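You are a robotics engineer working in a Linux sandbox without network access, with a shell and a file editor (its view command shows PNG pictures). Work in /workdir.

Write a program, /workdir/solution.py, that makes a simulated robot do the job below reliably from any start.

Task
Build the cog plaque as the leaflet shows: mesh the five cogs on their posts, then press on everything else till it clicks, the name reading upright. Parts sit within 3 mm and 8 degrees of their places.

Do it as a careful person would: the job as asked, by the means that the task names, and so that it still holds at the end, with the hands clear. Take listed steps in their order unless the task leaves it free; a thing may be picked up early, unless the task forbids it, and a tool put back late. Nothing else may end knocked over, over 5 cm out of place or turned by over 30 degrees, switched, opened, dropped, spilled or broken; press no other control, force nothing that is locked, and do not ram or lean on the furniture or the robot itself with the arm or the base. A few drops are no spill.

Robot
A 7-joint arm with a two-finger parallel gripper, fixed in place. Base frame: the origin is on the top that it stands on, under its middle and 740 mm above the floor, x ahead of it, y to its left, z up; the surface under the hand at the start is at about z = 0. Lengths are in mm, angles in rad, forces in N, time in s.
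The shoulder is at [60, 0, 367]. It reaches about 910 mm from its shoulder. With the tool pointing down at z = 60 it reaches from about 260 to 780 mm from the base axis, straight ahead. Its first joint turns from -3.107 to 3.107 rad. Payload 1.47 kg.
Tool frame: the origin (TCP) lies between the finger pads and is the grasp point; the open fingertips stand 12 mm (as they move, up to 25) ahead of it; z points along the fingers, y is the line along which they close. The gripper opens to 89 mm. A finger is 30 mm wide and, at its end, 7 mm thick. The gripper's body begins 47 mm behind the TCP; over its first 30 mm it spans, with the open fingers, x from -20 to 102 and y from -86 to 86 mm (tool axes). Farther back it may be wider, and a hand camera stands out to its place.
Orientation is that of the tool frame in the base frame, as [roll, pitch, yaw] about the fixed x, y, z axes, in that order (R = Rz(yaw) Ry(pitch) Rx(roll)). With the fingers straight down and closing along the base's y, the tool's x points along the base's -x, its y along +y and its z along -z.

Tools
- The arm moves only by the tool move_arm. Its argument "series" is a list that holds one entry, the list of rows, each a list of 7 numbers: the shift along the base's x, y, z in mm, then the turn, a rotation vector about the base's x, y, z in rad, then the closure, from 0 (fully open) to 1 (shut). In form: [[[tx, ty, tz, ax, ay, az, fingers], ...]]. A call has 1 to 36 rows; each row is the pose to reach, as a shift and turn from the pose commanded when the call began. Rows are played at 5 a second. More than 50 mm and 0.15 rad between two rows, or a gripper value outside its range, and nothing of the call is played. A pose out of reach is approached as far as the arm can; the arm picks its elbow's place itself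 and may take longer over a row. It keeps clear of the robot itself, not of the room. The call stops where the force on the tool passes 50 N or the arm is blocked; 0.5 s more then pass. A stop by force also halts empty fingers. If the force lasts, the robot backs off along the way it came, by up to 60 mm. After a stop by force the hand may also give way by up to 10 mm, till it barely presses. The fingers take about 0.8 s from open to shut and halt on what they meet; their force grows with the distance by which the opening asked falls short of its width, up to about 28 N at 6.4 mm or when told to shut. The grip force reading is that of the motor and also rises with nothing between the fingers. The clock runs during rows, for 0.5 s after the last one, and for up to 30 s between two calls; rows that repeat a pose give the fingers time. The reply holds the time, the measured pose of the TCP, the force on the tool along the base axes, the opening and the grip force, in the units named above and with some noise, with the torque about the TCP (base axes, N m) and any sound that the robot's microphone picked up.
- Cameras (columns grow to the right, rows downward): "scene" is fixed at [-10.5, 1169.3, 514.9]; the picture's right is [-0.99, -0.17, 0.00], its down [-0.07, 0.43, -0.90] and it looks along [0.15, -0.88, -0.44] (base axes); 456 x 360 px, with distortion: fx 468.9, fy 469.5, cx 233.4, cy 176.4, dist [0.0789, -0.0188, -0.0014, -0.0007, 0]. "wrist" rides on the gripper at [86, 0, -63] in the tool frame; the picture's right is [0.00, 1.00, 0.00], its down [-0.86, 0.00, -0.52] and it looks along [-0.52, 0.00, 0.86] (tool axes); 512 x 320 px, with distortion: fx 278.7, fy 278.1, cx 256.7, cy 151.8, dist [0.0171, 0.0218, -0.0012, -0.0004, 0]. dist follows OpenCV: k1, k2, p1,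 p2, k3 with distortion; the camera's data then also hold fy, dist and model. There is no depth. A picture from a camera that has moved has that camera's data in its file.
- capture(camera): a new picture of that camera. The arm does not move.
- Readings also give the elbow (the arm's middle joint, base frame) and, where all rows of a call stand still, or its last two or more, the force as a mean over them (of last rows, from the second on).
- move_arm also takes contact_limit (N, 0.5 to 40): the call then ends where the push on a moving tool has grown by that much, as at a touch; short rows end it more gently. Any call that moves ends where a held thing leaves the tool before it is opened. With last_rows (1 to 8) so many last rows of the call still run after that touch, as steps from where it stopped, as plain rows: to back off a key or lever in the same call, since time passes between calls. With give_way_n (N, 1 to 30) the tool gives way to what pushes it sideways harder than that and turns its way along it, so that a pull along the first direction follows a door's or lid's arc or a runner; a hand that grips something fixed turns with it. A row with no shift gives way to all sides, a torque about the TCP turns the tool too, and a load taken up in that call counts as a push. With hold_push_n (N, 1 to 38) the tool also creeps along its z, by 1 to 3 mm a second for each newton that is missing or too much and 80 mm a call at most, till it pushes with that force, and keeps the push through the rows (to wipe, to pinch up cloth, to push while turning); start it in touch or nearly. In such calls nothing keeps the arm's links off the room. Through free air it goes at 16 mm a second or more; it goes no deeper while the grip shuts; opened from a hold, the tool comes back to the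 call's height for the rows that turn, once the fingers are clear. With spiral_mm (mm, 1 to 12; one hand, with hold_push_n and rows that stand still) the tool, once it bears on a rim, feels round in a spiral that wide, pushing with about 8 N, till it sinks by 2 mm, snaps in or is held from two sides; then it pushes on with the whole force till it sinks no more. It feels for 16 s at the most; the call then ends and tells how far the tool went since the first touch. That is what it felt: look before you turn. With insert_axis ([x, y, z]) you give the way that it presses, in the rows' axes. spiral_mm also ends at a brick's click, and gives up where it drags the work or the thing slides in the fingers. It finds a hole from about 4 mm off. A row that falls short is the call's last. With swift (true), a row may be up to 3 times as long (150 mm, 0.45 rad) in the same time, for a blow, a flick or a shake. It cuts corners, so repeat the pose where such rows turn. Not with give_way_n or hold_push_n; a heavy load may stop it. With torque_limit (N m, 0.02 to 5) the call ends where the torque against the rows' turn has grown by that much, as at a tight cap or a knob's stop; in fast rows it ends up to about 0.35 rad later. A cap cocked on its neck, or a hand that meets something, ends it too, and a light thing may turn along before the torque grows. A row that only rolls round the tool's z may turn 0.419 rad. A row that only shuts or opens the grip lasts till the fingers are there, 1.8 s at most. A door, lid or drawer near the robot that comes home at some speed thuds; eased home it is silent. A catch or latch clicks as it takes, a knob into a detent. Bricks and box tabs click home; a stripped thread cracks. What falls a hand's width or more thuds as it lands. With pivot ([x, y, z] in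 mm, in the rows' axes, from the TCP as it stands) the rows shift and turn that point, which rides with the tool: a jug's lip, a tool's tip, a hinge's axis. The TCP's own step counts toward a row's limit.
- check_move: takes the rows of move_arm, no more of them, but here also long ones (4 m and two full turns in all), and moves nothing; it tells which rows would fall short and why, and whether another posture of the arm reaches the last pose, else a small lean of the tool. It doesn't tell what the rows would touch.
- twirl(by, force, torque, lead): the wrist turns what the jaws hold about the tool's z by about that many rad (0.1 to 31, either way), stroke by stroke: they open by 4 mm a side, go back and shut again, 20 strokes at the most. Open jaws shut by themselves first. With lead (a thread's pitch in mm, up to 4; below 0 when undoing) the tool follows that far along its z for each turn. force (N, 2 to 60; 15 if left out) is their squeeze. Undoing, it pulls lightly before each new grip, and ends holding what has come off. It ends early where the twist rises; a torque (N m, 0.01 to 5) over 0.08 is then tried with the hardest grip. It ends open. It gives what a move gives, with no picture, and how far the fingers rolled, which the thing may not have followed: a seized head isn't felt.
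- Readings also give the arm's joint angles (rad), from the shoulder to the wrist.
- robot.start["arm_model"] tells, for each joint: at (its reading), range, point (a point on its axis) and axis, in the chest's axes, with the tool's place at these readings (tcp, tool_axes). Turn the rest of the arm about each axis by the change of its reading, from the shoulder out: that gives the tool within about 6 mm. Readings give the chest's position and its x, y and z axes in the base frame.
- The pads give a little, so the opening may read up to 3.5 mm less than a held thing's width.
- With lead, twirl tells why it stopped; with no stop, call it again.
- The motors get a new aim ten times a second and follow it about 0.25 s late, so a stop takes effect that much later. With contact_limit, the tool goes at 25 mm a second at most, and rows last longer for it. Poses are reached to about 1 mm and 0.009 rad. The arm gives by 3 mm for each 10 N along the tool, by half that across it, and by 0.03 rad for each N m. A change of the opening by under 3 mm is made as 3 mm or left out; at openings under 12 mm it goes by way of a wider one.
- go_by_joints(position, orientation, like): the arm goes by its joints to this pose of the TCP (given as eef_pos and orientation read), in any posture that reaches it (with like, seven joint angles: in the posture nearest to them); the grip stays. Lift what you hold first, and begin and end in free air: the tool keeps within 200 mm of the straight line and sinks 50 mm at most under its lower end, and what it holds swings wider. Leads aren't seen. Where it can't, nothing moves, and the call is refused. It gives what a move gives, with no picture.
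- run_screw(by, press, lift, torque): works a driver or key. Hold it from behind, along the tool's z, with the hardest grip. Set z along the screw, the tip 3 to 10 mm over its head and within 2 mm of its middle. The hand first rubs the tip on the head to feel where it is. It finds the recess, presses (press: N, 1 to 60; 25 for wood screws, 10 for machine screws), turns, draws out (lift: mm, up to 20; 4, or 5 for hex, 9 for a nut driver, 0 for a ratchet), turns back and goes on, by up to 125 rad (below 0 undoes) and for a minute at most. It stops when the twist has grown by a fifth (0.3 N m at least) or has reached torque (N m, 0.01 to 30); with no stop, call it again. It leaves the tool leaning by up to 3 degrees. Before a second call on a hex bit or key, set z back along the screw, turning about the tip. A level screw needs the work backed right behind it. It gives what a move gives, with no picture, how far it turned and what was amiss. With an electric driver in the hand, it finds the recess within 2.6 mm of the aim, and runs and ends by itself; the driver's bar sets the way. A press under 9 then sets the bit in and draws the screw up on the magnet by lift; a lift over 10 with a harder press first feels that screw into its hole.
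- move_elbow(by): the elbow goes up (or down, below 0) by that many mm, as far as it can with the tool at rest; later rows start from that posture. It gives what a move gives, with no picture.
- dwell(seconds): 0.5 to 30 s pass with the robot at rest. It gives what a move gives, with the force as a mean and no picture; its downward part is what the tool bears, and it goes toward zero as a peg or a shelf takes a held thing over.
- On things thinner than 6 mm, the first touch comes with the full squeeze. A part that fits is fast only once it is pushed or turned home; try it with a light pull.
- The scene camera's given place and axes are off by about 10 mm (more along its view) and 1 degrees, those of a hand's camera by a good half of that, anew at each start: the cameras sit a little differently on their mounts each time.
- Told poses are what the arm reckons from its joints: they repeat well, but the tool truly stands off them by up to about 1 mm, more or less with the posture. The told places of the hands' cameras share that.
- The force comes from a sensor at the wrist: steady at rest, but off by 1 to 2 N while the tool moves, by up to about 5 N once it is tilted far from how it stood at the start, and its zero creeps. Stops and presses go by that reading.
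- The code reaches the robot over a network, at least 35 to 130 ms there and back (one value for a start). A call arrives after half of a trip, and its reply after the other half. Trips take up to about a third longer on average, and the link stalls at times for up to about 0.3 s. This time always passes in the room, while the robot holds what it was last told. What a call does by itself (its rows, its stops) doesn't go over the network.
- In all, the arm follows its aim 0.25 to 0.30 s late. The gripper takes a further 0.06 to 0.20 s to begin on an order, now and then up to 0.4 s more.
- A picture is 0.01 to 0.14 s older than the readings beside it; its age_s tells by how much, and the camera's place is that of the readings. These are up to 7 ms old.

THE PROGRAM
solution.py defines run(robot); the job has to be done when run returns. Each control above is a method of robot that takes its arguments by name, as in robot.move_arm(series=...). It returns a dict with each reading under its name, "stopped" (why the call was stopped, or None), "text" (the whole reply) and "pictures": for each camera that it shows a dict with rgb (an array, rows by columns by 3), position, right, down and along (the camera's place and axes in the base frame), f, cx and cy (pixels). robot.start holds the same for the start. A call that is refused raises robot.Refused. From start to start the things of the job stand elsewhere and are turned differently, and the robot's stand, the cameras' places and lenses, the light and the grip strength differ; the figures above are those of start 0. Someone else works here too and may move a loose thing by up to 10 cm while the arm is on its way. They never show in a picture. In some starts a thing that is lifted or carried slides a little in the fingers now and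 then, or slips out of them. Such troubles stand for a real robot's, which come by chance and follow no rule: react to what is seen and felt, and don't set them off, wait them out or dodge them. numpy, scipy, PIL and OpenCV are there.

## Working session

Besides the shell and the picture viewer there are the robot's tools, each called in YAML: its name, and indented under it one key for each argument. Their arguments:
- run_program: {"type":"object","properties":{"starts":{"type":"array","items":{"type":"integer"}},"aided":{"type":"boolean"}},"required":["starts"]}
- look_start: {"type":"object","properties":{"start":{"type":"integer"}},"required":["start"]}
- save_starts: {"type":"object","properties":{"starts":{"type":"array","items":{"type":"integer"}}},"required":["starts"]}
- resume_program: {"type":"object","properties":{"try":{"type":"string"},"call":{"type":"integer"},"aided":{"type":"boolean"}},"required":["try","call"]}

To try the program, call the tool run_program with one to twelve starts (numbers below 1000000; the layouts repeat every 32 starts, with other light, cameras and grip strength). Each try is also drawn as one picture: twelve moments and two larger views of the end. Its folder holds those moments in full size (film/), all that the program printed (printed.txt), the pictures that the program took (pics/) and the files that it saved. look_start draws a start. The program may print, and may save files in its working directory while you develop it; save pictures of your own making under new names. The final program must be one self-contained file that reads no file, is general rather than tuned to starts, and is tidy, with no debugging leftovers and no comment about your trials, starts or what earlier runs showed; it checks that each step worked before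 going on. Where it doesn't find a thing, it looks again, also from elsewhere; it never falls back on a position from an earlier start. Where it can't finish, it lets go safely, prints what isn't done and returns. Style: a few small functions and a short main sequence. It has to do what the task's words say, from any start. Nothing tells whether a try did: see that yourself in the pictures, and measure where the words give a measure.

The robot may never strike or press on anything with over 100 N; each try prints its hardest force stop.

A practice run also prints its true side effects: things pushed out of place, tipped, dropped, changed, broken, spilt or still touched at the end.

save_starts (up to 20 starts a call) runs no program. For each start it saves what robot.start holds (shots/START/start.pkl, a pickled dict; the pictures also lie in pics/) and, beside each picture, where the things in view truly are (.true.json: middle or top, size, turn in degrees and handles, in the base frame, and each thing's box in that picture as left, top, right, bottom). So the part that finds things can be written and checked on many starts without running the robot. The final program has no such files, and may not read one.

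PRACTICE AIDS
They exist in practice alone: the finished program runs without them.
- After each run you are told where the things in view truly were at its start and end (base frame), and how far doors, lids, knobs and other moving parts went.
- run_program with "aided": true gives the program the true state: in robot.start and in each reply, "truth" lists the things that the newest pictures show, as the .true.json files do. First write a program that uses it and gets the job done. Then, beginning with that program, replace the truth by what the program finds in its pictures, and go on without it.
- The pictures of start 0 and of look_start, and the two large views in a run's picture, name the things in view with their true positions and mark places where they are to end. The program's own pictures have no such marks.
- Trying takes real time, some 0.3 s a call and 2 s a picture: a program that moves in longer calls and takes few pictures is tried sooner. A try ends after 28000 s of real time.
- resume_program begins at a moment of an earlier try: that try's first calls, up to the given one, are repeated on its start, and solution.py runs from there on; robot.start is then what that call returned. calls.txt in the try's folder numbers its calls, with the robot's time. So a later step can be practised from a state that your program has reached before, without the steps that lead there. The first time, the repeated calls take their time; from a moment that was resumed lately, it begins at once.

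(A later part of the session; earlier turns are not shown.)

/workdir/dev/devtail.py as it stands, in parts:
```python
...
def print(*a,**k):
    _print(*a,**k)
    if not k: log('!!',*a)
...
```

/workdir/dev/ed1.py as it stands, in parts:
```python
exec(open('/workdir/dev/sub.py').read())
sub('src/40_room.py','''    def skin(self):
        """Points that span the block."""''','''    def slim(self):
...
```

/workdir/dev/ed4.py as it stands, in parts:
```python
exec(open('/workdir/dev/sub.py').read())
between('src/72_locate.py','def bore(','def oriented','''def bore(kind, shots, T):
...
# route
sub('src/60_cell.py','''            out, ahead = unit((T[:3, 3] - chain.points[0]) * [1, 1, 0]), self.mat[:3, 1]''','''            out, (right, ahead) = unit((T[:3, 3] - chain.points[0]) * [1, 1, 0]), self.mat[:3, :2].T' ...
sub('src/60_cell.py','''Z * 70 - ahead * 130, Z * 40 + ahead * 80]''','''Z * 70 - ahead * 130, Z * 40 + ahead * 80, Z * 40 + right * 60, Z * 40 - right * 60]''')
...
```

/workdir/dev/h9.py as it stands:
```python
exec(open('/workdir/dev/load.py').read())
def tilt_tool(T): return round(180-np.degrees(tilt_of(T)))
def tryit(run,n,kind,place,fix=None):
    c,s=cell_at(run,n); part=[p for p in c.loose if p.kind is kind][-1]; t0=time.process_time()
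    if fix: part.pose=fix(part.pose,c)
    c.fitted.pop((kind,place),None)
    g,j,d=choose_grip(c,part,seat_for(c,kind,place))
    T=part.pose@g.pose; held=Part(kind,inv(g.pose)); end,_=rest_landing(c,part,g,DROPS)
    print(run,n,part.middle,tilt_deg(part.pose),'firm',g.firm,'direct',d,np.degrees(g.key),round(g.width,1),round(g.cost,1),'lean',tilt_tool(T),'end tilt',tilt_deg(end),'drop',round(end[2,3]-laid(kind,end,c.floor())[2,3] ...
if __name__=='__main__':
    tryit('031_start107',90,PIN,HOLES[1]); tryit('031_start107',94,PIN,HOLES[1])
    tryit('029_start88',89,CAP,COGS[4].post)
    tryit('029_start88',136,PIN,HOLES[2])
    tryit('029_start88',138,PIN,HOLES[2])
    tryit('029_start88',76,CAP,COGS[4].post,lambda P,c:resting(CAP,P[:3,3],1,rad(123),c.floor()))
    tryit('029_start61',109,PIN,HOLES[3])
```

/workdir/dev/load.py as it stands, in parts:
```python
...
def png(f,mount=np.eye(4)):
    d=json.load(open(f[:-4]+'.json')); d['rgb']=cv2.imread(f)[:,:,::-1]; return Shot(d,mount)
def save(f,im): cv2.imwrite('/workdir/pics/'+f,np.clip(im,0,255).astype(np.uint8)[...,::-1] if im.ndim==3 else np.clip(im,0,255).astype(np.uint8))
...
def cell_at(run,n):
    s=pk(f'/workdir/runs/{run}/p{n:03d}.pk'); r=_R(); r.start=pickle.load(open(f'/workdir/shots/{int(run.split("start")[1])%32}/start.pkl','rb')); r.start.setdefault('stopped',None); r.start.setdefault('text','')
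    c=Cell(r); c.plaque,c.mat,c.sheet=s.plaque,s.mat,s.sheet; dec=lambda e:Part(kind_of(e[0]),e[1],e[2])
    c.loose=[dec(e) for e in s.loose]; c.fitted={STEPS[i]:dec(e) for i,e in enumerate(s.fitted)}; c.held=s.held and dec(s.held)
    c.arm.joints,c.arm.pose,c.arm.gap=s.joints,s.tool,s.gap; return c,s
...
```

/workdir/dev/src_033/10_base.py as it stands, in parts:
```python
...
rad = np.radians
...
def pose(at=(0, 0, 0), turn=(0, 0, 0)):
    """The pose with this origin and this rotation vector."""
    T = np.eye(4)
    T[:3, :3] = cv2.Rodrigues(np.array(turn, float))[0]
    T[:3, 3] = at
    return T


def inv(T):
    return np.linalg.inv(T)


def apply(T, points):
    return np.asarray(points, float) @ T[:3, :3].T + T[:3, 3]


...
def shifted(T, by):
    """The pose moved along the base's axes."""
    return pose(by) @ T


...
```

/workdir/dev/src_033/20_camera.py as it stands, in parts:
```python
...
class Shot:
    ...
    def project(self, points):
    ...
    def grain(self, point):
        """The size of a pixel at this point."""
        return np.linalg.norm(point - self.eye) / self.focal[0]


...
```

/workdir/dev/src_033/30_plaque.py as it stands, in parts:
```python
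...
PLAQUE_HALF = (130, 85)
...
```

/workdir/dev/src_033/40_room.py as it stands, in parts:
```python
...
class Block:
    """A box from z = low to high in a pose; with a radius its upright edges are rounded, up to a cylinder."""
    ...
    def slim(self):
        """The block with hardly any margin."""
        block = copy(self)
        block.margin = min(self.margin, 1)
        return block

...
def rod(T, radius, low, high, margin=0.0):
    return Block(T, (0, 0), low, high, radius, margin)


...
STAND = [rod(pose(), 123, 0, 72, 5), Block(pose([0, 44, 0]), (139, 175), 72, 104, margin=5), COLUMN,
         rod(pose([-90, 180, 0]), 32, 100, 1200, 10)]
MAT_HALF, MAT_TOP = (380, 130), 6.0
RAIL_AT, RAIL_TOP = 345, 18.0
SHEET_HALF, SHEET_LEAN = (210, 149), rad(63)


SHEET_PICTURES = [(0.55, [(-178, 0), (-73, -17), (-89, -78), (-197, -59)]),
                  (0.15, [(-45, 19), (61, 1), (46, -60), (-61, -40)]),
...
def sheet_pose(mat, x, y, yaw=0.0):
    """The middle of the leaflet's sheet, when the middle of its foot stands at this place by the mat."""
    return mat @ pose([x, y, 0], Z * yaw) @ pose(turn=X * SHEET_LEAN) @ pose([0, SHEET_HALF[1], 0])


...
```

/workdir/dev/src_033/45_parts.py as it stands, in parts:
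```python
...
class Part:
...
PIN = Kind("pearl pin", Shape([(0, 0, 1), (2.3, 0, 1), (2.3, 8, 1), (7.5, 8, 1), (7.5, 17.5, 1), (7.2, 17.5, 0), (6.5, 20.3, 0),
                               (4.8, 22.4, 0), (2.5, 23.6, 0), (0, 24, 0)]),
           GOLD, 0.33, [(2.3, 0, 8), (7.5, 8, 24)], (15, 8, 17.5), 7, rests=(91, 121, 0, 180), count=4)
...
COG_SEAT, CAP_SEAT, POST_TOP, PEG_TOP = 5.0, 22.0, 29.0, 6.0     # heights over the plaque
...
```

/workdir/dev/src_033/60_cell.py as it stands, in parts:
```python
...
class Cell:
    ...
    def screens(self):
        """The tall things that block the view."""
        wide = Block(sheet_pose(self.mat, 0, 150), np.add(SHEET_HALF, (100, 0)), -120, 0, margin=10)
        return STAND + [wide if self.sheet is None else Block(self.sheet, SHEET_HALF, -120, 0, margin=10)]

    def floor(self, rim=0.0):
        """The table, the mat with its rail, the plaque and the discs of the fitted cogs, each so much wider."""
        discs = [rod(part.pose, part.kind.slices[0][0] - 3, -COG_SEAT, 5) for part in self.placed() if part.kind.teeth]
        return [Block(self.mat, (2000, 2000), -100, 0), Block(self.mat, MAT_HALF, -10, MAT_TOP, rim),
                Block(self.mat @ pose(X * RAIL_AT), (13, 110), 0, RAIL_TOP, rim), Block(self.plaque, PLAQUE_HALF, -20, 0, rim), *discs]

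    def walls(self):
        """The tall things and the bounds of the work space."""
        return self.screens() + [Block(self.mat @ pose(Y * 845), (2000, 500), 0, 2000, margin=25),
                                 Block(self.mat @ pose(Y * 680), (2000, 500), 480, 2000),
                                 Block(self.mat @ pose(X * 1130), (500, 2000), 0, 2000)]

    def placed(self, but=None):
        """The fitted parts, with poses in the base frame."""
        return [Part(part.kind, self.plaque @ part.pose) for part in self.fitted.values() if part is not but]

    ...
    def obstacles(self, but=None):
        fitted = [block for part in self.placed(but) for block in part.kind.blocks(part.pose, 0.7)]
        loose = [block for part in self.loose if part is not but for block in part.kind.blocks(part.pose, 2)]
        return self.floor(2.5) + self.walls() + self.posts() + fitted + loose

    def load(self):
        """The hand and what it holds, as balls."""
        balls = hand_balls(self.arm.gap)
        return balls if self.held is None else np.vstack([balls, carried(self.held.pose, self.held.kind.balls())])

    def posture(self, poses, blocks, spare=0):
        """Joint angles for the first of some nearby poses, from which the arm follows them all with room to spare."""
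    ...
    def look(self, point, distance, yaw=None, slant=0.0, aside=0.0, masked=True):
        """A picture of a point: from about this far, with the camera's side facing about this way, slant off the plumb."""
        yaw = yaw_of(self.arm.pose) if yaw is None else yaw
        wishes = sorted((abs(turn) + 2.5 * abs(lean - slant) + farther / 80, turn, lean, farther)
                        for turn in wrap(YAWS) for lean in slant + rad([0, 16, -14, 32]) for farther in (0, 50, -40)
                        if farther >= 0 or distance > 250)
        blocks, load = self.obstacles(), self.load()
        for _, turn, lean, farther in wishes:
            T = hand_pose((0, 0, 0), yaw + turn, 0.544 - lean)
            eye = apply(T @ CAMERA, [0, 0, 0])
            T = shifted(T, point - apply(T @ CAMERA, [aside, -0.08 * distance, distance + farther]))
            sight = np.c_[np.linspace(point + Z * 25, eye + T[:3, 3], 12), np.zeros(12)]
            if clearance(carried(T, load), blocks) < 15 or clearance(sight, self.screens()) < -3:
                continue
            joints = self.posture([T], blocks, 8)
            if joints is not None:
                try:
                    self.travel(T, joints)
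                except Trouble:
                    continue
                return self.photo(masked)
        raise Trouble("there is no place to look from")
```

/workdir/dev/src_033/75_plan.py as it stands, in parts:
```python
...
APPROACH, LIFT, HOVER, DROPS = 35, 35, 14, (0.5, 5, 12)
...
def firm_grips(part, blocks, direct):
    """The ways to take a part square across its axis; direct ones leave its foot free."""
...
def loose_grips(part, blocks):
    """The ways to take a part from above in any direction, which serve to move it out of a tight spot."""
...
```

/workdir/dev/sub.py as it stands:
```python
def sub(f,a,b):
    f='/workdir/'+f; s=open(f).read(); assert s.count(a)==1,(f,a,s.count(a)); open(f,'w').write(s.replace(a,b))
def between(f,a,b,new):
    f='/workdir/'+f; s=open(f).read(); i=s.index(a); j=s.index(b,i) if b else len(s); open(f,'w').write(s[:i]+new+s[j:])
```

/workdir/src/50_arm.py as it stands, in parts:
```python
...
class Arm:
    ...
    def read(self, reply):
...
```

View /workdir/pics/a.png

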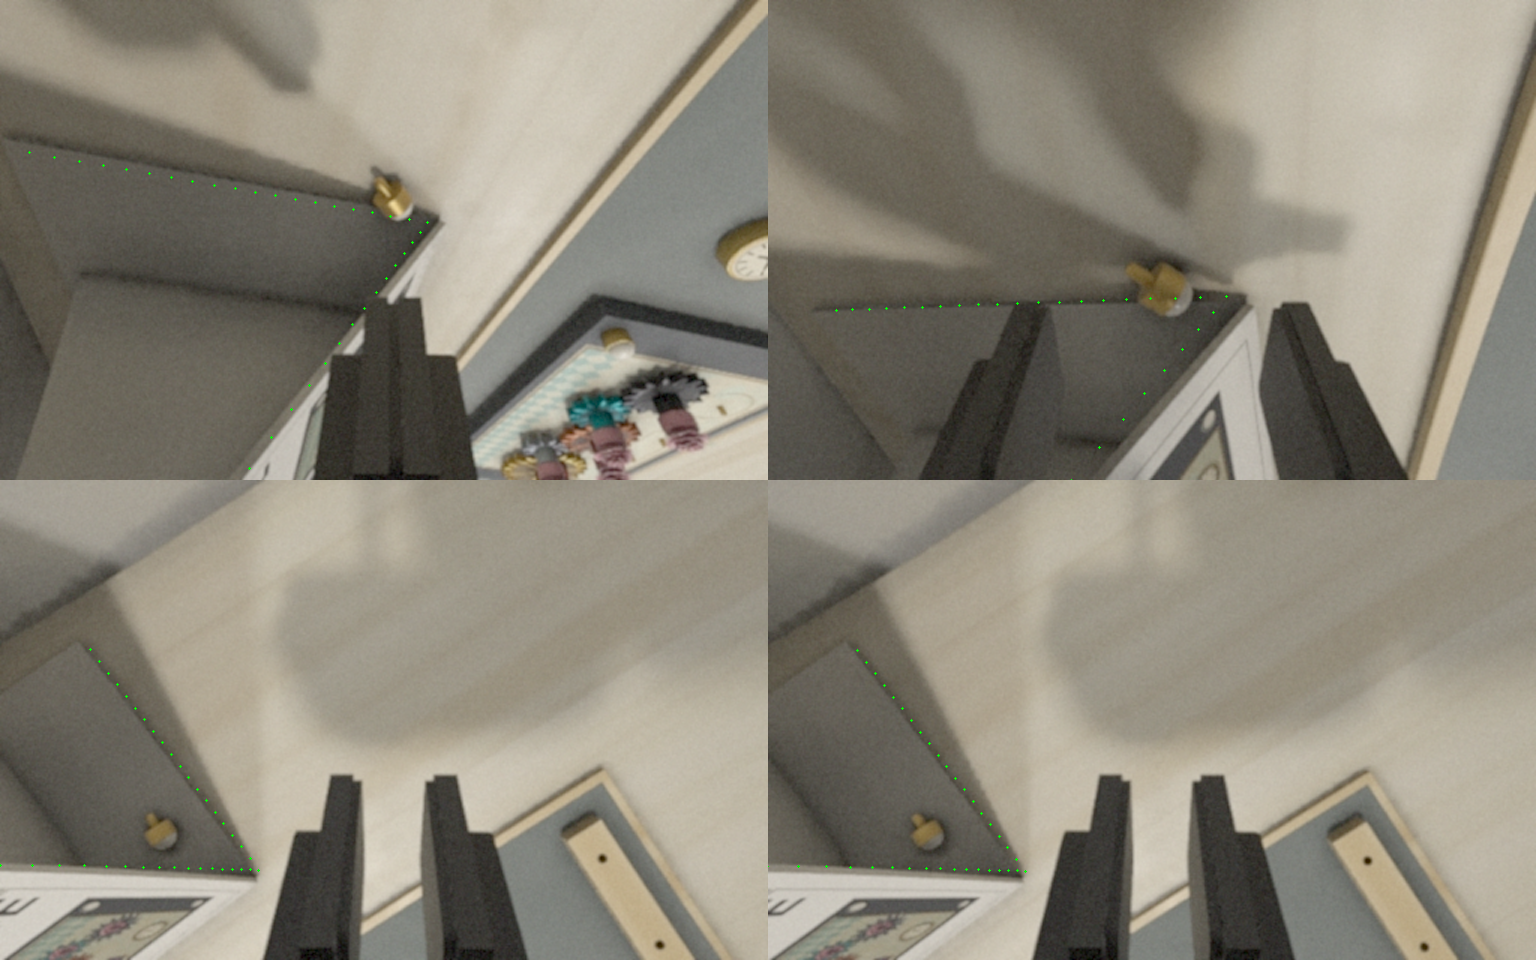

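```bash
cd /workdir; cat src/20_camera.py | sed -n 1,64p; cat > dev/j6.py <<'E'
exec(open('/workdir/dev/load.py').read())
c,s=cell_at('029_start88',138)
foot=c.sheet@pose([0,-SHEET_HALF[1],0])@pose(turn=-X*SHEET_LEAN)
def back(s,u,v,z):
    r=least_squares(lambda p:s.project(apply(foot,[p[0],p[1],z]))-np.array([u,v])/1.5,[200,50]); return r.x
s=png('/workdir/runs/033_start120/pics/692_wrist.png')
for u,v in ((80,273),(355,313),(2,137),(440,220)): print(back(s,u,v,2))
s=png('/workdir/runs/033_start120/pics/789_wrist.png')
for u,v in ((82,163),(257,395),(160,352),(0,290)): print(back(s,u,v,2))
s=png('/workdir/runs/033_start120/pics/696_wrist.png')
im=255*(cv2.resize(s.rgb[165:225,200:340],None,fx=10,fy=10,interpolation=cv2.INTER_CUBIC).clip(0,255)/160)**0.7
save('a.png',im); print(s.grain(apply(foot,[210,20,0])))
E
python3 dev/j6.py
```

```text
# ---------------------------------------------------------------- pictures

class Shot:
    """One picture and the camera that took it. mount is the correction of the camera's told pose."""

    def __init__(self, picture, mount=np.eye(4)):
        self.rgb = np.asarray(picture["rgb"]).astype(np.float32)
        axes = np.array([picture["right"], picture["down"], picture["along"]], float).T
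        self.told = pose(picture["position"], Rotation.from_matrix(axes).as_rotvec())
        self.focal = np.array([picture["f"], picture.get("fy", picture["f"])])
        self.middle = np.array([picture["cx"], picture["cy"]])
        self.dist = np.array(picture.get("dist", np.zeros(5)), float)
        self.size = np.array(self.rgb.shape[1::-1])
        self.hidden, self.layers = np.zeros(self.rgb.shape[:2], np.uint8), {}
        self.remount(mount)

    def remount(self, mount):
        self.pose = self.told @ mount
        self.eye = self.pose[:3, 3]

    def project(self, points):
        c = (np.asarray(points, float) - self.eye) @ self.pose[:3, :3]
        ideal = c[..., :2] / np.maximum(c[..., 2:], 1.0)
        x, y = np.clip(ideal[..., 0], -1.05, 1.05), np.clip(ideal[..., 1], -0.75, 0.75)
        k1, k2, p1, p2, k3 = self.dist
        r = x * x + y * y
        gain = r * (k1 + r * (k2 + r * k3))
        bend = np.stack([x * gain + 2 * p1 * x * y + p2 * (r + 2 * x * x), y * gain + 2 * p2 * x * y + p1 * (r + 2 * y * y)], -1)
        return (ideal + bend) * self.focal + self.middle

    def sees(self, pixels, border=2):
        inside = ((pixels >= border) & (pixels <= self.size - 1 - border)).all(-1)
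        at = np.clip(np.round(pixels), 0, self.size - 1).astype(int)
        return inside & (self.hidden[at[..., 1], at[..., 0]] == 0)

    def flatten(self, plane, half, step):
        """The picture as a map of a pose's xy plane (rows along y), and where that map is valid."""
        xs, ys = (np.arange(-round(h / step), round(h / step) + 1) * step for h in half)
        pixels = self.project(apply(plane, np.stack(np.broadcast_arrays(xs, ys[:, None], 0.0), -1)))
        return sample(self.rgb, pixels), self.sees(pixels)

    def grain(self, point):
        """The size of a pixel at this point."""
        return np.linalg.norm(point - self.eye) / self.focal[0]


def sample(image, pixels):
    return cv2.remap(image, pixels.astype(np.float32), None, cv2.INTER_LINEAR, borderMode=cv2.BORDER_REPLICATE)


def blur(image, sigma):
    return cv2.GaussianBlur(image, (0, 0), sigma)


def peak(score):
    """The highest value of a map and its column and row, to a fraction of a cell."""
    _, best, _, (u, v) = cv2.minMaxLoc(score)
    at = np.array([u, v], float)
    if 0 < u < score.shape[1] - 1 and 0 < v < score.shape[0] - 1:
        for k, (low, high) in enumerate([score[v, [u - 1, u + 1]], score[[v - 1, v + 1], u]]):
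            at[k] += 0.5 * (high - low) / max(2 * best - low - high, 1e-9)
    return best, at

[128.28 187.2 ]
[124.8   23.77]
[217.47 196.78]
[214.59  -5.71]
[209.37 195.39]
[208.04  -1.86]
[173.45  61.41]
[116.34 158.18]
0.5953141561217281
```

View /workdir/pics/a.png

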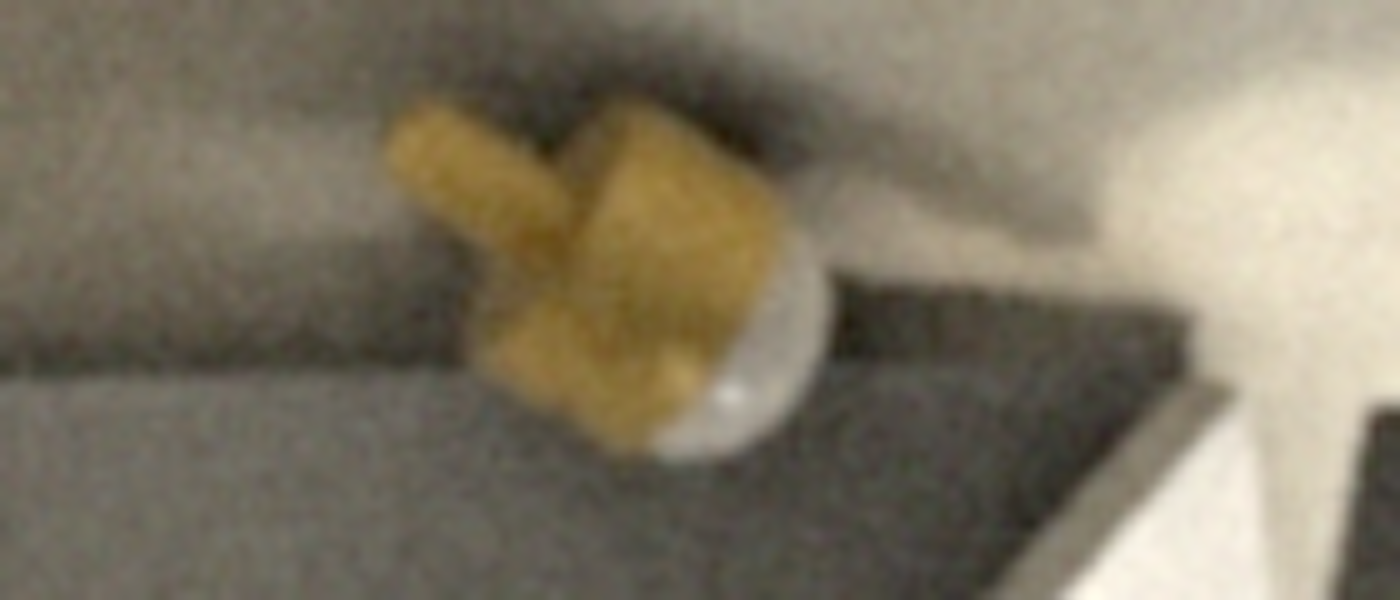

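```bash
cd /workdir; cat src/47_fit.py; cat dev/mkres.py dev/sub.py; cat dev/devtail.py | head -120
```

```text
# ---------------------------------------------------------------- seeing parts

def ramp(value, width):
    return np.clip(0.5 + value / width, 0, 1)


def likeness(rgb, colour):
    """How much each pixel has a colour, from 0 to 1."""
    level = np.log(blur(rgb, 0.7) + 8)
    red, blue = level[..., 0] - level[..., 1], level[..., 2] - level[..., 1]
    depth = np.hypot(red, blue)
    if colour is GREY:
        return blur(ramp(red + 1.3 * blue + 0.08, 0.36) * ramp(0.27 - depth, 0.1) * ramp(rgb.mean(2) - 15, 16), 0.8)
    hue, tolerance, least, most = colour
    off = np.degrees(abs(wrap(np.arctan2(blue, red) - rad(hue))))
    return ramp(tolerance - off, 12) * ramp(depth - least, 0.5 * least) * ramp(most - depth, 0.3)


def layers(shot, kind):
    """A picture's brightness in three colours, and its likeness to a kind's colour."""
    if kind.colour not in shot.layers:
        both = np.dstack([np.sqrt(blur(shot.rgb, 0.7) + 6), likeness(shot.rgb, kind.colour)])
        shot.layers[kind.colour] = both.astype(np.float32)
    return shot.layers[kind.colour]


class Outline:
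    """The edges that a part at a pose has in a picture."""

    def __init__(self, kind, shot, T):
        points, across, step, free = kind.shape.edges(apply(inv(T), shot.eye), kind.shape.size / 18)
        points, across = apply(T, points), across @ T[:3, :3].T
        pixels = shot.project(points)
        shift = shot.project(points + across) - pixels
        seen = shot.sees(pixels)
        self.share, self.image = seen.mean(), layers(shot, kind)
        self.points, self.pixels, self.step, self.free = points[seen], pixels[seen], step[seen, None], free[seen]
        self.ways, self.across = unit(shift[seen]), across[seen] * np.linalg.norm(shift[seen], axis=1)[:, None]

    def beside(self, offsets):
        return sample(self.image, self.pixels[:, None] + self.ways[:, None] * offsets[:, None])

    def evidence(self, offsets):
        """How like each edge the picture is, so many pixels across it."""
        drop = self.beside(offsets - 0.9) - self.beside(offsets + 0.9)
        strength = np.linalg.norm(drop[..., :3], axis=2)
        return strength / (strength + 1.5) + 0.8 * self.step * drop[..., 3]


def agreement(kind, shots, T):
    """How well some pictures show a part at a pose: edges in their places and not beside them, its colour not around it."""
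    scores = np.zeros(len(shots))
    for k, shot in enumerate(shots):
        edges = Outline(kind, shot, T)
        if edges.share > 0.1:
            like = edges.evidence(np.array([0, -3.0, 3.0]))
            spill = edges.beside(np.array([2.0, 3.5]) / shot.grain(T[:3, 3]))[..., 3].mean(1) * edges.free * (kind.colour is not GREY)
            scores[k] = (like[:, 0] - 0.5 * like[:, 1:].mean(1) - 0.6 * spill).mean() * min(1, edges.share / 0.6)
    return scores.mean()


def refine(kind, shots, guess, spread, reach=4.0, axes=np.eye(6)):
    """The pose near a guess at which a part's edges meet those in some pictures.

    spread tells how far off the guess may be, along and about the given axes; reach how far to look for edges.
    """
    centre = pose(kind.shape.middle)
    prior = axes @ np.diag(1 / np.square(spread)) @ axes.T
    home = T = guess @ centre
    for width in np.r_[np.geomspace(reach, 0.7, 7), 0.5, 0.5]:
        normal, pull = prior.copy(), prior @ np.r_[home[:3, 3] - T[:3, 3], turn_of(home @ inv(T))]
        for shot in shots:
            edges = Outline(kind, shot, T @ inv(centre))
            if edges.share > 0.1:
                window = max(width / shot.grain(T[:3, 3]), 1.0)
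                offsets = np.linspace(-2.2, 2.2, 2 * int(3 * window) + 5) * window
                belief = np.exp(7 * edges.evidence(offsets) - 0.5 * (offsets / window) ** 2)
                belief /= belief.sum(1, keepdims=True)
                mean = belief @ offsets
                weight = 0.15 / (belief @ offsets ** 2 - 0.75 * mean ** 2 + 0.2)
                J = np.c_[edges.across, np.cross(edges.points - T[:3, 3], edges.across)]
                normal += J.T @ (J * weight[:, None])
                pull += J.T @ (weight * mean * 1.3)
        move = np.linalg.solve(normal, pull)
        T = pose(T[:3, 3] + move[:3], move[3:]) @ pose(-T[:3, 3]) @ T
    return T @ inv(centre)


def ground(points, blocks):
    """The height of what lies under some points."""
    heights = np.full(len(points), -100.0)
    for block in blocks:
        level = np.c_[points[:, :2], np.full(len(points), block.pose[2, 3])]
        heights = np.maximum(heights, np.where(block.distance(level) < 0, block.pose[2, 3] + block.half[2], -100))
    return heights


def laid(kind, T, floor):
    """A pose, lowered onto the floor under its middle. A pin can only stand upright in a hole."""
    level = ground(apply(T, [kind.shape.middle]), floor)[0] - PIN_SHANK * (kind is PIN and T[2, 2] > 0.9)
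    return shifted(T, Z * (level - apply(T, kind.shape.points)[:, 2].min()))


def resting(kind, at, yaw, tilt, floor):
    """A part's pose when it lies this way on the floor, with its middle over a place."""
    return laid(kind, pose([at[0], at[1], 0], Z * yaw) @ pose(turn=Y * tilt) @ pose(-kind.shape.middle), floor)


def leanings(kind, T, floor):
    """Other poses, near a level one, in which a part may lie on or across an edge of the floor."""
    middle = apply(T, kind.shape.middle)
    points = apply(T, kind.shape.skin) - middle
    levels = ground(middle + 1.3 * points, floor)
    if np.ptp(levels) < 1:
        return []
    downhill = unit((levels.mean() - levels) @ points * [1, 1, 0])
    turns = np.array([pose(turn=np.cross(Z, downhill) * angle) for angle in rad(np.arange(0, 38, 2))])
    turned, found = points @ turns[:, :3, :3].swapaxes(1, 2), [T]
    for at in (middle - 2.5 * downhill, middle + 2.5 * downhill):
        heights = (ground((at + turned).reshape(-1, 3), floor).reshape(len(turns), -1) - turned[..., 2]).max(1)
        for k in np.flatnonzero(heights[:-1] == ndimage.minimum_filter1d(heights, 7)[:-1])[:2]:
            option = pose([at[0], at[1], heights[k]]) @ turns[k] @ pose(-middle) @ T
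            if all(abs(option[2, 3] - other[2, 3]) > 2 or np.linalg.norm(option[:3, 2] - other[:3, 2]) > 0.1 for other in found):
                found.append(option)
    return found[1:]


def slid(T, kind, shot, spot):
    """A part's pose, moved sideways onto the line from the camera to a spot."""
    middle, ray = apply(T, kind.shape.middle), spot - shot.eye
    return shifted(T, shot.eye + ray * (middle[2] - shot.eye[2]) / ray[2] - middle)


def recognise(kind, shots, spot, floor, hints=()):
    """The best score and pose for a part that the first of some pictures shows at a spot, or that is near a hinted pose."""
    guesses = list(hints)
    for tilt in rad(kind.rests):
        period = np.pi if kind is NAME else 2 * np.pi / max(kind.teeth, 1)
        turns = 4 if kind.teeth else 8 if kind is NAME else 12 if 0.1 < tilt < 3 else 1
        long_way = 11 * X if kind is NAME else 11 * Z if kind is KNOB and tilt else None
        for yaw in np.arange(turns) * period / turns:
            T = slid(resting(kind, spot, yaw, tilt, floor), kind, shots[0], spot)
            guesses += [T] + ([] if long_way is None else [T @ pose(long_way), T @ pose(-long_way)])
            guesses += [] if tilt or kind is PIN else [slid(other, kind, shots[0], spot) for other in leanings(kind, T, floor)]
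    fits = [refine(kind, shots, guess, [8, 8, 2.5, 0.12, 0.12, 0.4]) for guess in guesses]
    T = max(fits, key=lambda T: agreement(kind, shots, T) - 0.3 * min(0.22, *abs(rad(kind.rests) - tilt_of(T))))
    return agreement(kind, shots, T), T


def sightings(shot, plane, half, kind, step=1.5):
    """Spots on a plane at which a picture may show a part of a kind: by its colour, its teeth or its round rim."""
    rgb, valid = shot.flatten(plane, half, step)
    radius, maps = kind.shape.radii.max(), []
    if kind is not DIAL:
        tint = (likeness(rgb, kind.colour) * valid).astype(np.float32)
        faint = {GREY: 0.06, PURPLE: 0.04}.get(kind.colour, 0.1)
        maps.append((blur(tint, 0.5 * radius / step) - blur(tint, 1.5 * radius / step), faint))
    if kind.teeth or kind is DIAL:
        grey = np.sqrt(blur(rgb.mean(2), 0.6) + 6)
        slope = cv2.Sobel(grey, cv2.CV_32F, 1, 0) + 1j * cv2.Sobel(grey, cv2.CV_32F, 0, 1)
        grain = slope ** 2 / (abs(slope) ** 2 + 6) * valid
        cells = np.arange(-28, 29) * step
        around = cells + 1j * cells[:, None]
        ring = np.exp(-0.5 * ((abs(around) - radius + (3 if kind.teeth else 1)) / 1.8) ** 2)
        ring = ring / ring.sum() * np.exp(2j * np.angle(around)) * (-1 if kind.teeth else 1)
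        maps.append((sum(cv2.filter2D(part(grain).astype(np.float32), -1, part(ring)) for part in (np.real, np.imag)), 0.13))
    for score, least in maps:
        rows, columns = np.nonzero((score == ndimage.maximum_filter(score, int(2 * radius / step))) & (score > least) & valid)
        for k in np.argsort(-score[rows, columns])[:kind.count + 3]:
            yield apply(plane, [*((np.array([columns[k], rows[k]]) - np.array(score.shape[::-1]) // 2) * step), 0])
# usage: mkres.py run n 'code'
exec(open('/workdir/dev/load.py').read())
import base64,zlib
run_,n,code=sys.argv[1],int(sys.argv[2]),sys.argv[3]
c,s=cell_at(run_,n); st=c.arm.robot.start
mount=inv(s.told)@s.pose
state=dict(model=st['arm_model'],chest=st['chest position'],plaque=s.plaque.tolist(),mat=s.mat.tolist(),sheet=None if s.sheet is None else s.sheet.tolist(),mount=mount.tolist(),white=s.white.tolist(),closure=s.closure,
  loose=[(e[0],e[1].tolist(),e[2]) for e in s.loose],fitted=[(e[0],e[1].tolist(),e[2]) for e in s.fitted])
open('/workdir/dev/res.py','w').write(f'''
STATE={json.loads(json.dumps(state,default=lambda a:a.tolist()))!r}
def run(robot):
    robot.start.setdefault("arm_model",STATE["model"]); robot.start.setdefault("chest position",STATE["chest"])
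    cell=Cell(robot); A=np.array; kd=lambda n:[k for k in KINDS if k.name==n][0]
    cell.plaque,cell.mat=A(STATE["plaque"]),A(STATE["mat"]); cell.sheet=STATE["sheet"] and A(STATE["sheet"]); cell.arm.mount=A(STATE["mount"]); cell.white=A(STATE["white"],np.float32); cell.arm.closure=STATE["closure"]
    cell.loose=[Part(kd(n),A(T),s) for n,T,s in STATE["loose"]]
    for n,T,s in STATE["fitted"]:
        step=min((st for st in STEPS if st[0] is kd(n)),key=lambda st:np.linalg.norm(A(st[1])-A(T)[:2,3])); cell.fitted[step]=Part(kd(n),A(T))
    {code}
    final_look(cell)
''')
print('t',s.t,len(s.fitted),[(e[0],e[1][:3,3].round(),tilt_deg(e[1])) for e in s.loose])
def sub(f,a,b):
    f='/workdir/'+f; s=open(f).read(); assert s.count(a)==1,(f,a,s.count(a)); open(f,'w').write(s.replace(a,b))
def between(f,a,b,new):
    f='/workdir/'+f; s=open(f).read(); i=s.index(a); j=s.index(b,i) if b else len(s); open(f,'w').write(s[:i]+new+s[j:])

# ---- dev only
np.set_printoptions(precision=1, suppress=True, linewidth=200)
_logf=open('log.txt','w')
def log(*a): print(*a,file=_logf,flush=True)
_print=print
def print(*a,**k):
    _print(*a,**k)
    if not k: log('!!',*a)
def v6(T): return np.r_[T[:3,3],np.degrees(turn_of(T))]
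def tilt_deg(T): return round(float(np.degrees(np.arccos(np.clip(T[2,2],-1,1)))))
def say(a,tag=''):
    r=a.reply; extra=[l for l in r['text'].split('\n') if not l.startswith(('t:','eef','orient','contact_f','ft_t','finger_','joint','elbow','chest','mean f'))]
    log(tag,'t',r['t'],a.pose[:3,3],'F',a.force,'gap',a.gap,r['finger_force'],extra or '')
def keep(a,name,cam='wrist'):
    s=a.shot(cam); cv2.imwrite(name+'.png',s.rgb[:,:,::-1].astype(np.uint8)); return s
import pickle
_photo=Cell.photo
def _logged(self,*a):
    s=_photo(self,*a); _logged.n+=1
    d=dict(s.__dict__); d['rgb']=np.round(s.rgb/self.white).astype(np.uint8); d['white']=self.white
    d['plaque']=self.plaque; d['mat']=self.mat; d['sheet']=self.sheet; d['joints']=self.arm.joints; d['t']=self.arm.reply['t']; d['closure']=self.arm.closure
    enc=lambda p:(p.kind.name,p.pose,p.setbacks)
    d['loose']=[enc(p) for p in self.loose]; d['fitted']=[enc(p) for p in self.fitted.values()]; d['held']=self.held and enc(self.held)
    d['truth']=TRUTH[0]
    pickle.dump((d,self.arm.pose,self.arm.gap),open(f'p{_logged.n:03d}.pk','wb')); s.n=_logged.n; return s
_logged.n=0
Cell.photo=_logged
_read=Arm.read
def _rd(self,reply):
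    st=_read(self,reply); self.reply=reply
    odd=[l for l in reply['text'].split('\n') if l.startswith('heard') and 'snap' not in l]
    if odd or st and not any(w in st for w in('it sank','as much as was asked')): log('?? t',reply['t'],self.pose[:3,3],'gap',self.gap,st,odd)
    return st
Arm.read=_rd
def final_look(cell):
    if cell.plaque is not None:
        cell.arm.fingers(80); s=cell.look(cell.plaque[:3,3]+Z*10,215,yaw_of(cell.plaque)+np.pi/2,rad(15)); cv2.imwrite('final.png',np.clip(s.rgb[:,:,::-1],0,255).astype(np.uint8))
        log('final',s.n,cell.arm.reply['t'],'clicks',cell.arm.clicks)
TRUTH=[[]]
class _Spy:
    def __init__(self,robot): self.r=robot
    def __getattr__(self,n): return getattr(self.r,n)
    def capture(self,**k):
        r=self.r.capture(**k); t=r.get('truth') or []; TRUTH[0]=t['things'] if isinstance(t,dict) else t; return r
_ai=Arm.__init__
def _ainit(self,robot): _ai(self,_Spy(robot))
Arm.__init__=_ainit
def err(kind,T):
    ts=[t for t in TRUTH[0] if kind.name in t['name']]
    if not ts: return ''
    m=apply(T,kind.shape.middle); t=min(ts,key=lambda t:np.linalg.norm(m-t['centre']))
    return f"err {m-t['centre']} tilt {tilt_deg(T)}/{t['tilt']}"+(f" yaw {np.degrees(yaw_of(T)):.0f}/{t['yaw']:.0f}" if kind.teeth or kind in (DIAL,NAME) else '')
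```

```bash
cd /workdir; cat > dev/e1.py <<'E'
exec(open('/workdir/dev/sub.py').read())
sub('src/40_room.py','SHEET_HALF, SHEET_LEAN = (210, 149), rad(63)\n\n\n','SHEET_HALF, SHEET_LEAN = (210, 149), rad(63)\nRIB_AT, PLATE_HALF = 135, (210, 102)        # the leaflet leans on two ribs, which stand on a plate\n')
sub('src/40_room.py','block.margin = min(self.margin, 1)','block.margin = self.margin / 3')
between('src/60_cell.py','        wide = Block(sheet_pose','    def floor','''        if self.sheet is None:
            return STAND + [Block(sheet_pose(self.mat, 0, 150), np.add(SHEET_HALF, (100, 0)), -120, 0, margin=10)]
        return STAND + [Block(self.sheet, SHEET_HALF, -8, 0, margin=10), Block(self.sheet, (RIB_AT, SHEET_HALF[1]), -170, 0, margin=10)]

''')
between('src/60_cell.py','        """The table, the mat','    def walls','''        """The table, the mat with its rail, the plaque, the fitted cogs' discs and the leaflet's plate, each so much wider."""
        discs = [rod(part.pose, part.kind.slices[0][0] - 3, -COG_SEAT, 5) for part in self.placed() if part.kind.teeth]
        plate = [] if self.sheet is None else [Block(self.sheet @ inv(sheet_pose(pose(), 0, -95)), PLATE_HALF, 0, MAT_TOP, rim)]
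        return [Block(self.mat, (2000, 2000), -100, 0), Block(self.mat, MAT_HALF, -10, MAT_TOP, rim),
                Block(self.mat @ pose(X * RAIL_AT), (13, 110), 0, RAIL_TOP, rim), Block(self.plaque, PLAQUE_HALF, -20, 0, rim),
                *discs, *plate]

''')
sub('src/60_cell.py','eye + T[:3, 3], 12), np.zeros(12)]','eye + T[:3, 3], 30), np.zeros(30)]')
E
python3 dev/e1.py; cat > dev/j7.py <<'E'
exec(open('/workdir/dev/h9.py').read().split("if __name__")[0])
c,s=cell_at('029_start88',138)
foot=c.sheet@pose([0,-SHEET_HALF[1],0])@pose(turn=-X*SHEET_LEAN)
part=[p for p in c.loose if p.kind is PIN][-1]
wide=c.obstacles(but=part); slim=[b.slim() for b in wide]
for dx,dy in ((0,0),(-2,0),(2,0),(0,5)):
  P=Part(PIN,shifted(part.pose,foot[:3,:2]@[dx,dy]))
  for nm,gs in (('direct',firm_grips(P,wide,True)),('firm',firm_grips(P,wide,False)),('loose',loose_grips(P,wide)),('firm slim',firm_grips(P,slim,False)),('loose slim',loose_grips(P,slim))):
    gs=sorted(gs,key=lambda g:g.cost); print(dx,dy,nm,len(gs))
    for g in gs[:4]:
        T=P.pose@g.pose; print('     ',np.degrees(g.key).round(),round(g.width,1),round(g.opening),round(g.cost,1),'z',(inv(foot)@T)[:3,2],'y',(inv(foot)@T)[:3,1],c.posture([T@pose(-Z*APPROACH),T,shifted(T,Z*LIFT)],slim) is not None)
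E
python3 dev/j7.py
```

```text
0 0 direct 0
0 0 firm 0
0 0 loose 0
0 0 firm slim 0
0 0 loose slim 0
-2 0 direct 0
-2 0 firm 0
-2 0 loose 0
-2 0 firm slim 0
-2 0 loose slim 0
2 0 direct 0
2 0 firm 0
2 0 loose 0
2 0 firm slim 0
2 0 loose slim 4
      [218.   0.  11.] 22.4 34 1.3 z [ 0.04  0.19 -0.98] y [-0.2  -0.96 -0.19] True
      [225.   0.  11.] 21.3 33 1.9 z [ 0.01  0.19 -0.98] y [-0.07 -0.98 -0.19] True
      [ 45.   0. -11.] 21.3 33 1.9 z [ 0.01  0.19 -0.98] y [0.07 0.98 0.19] True
      [210.   0.  11.] 23.1 29 2.2 z [ 0.06  0.18 -0.98] y [-0.32 -0.93 -0.19] True
0 5 direct 0
0 5 firm 0
0 5 loose 0
0 5 firm slim 0
0 5 loose slim 0
```

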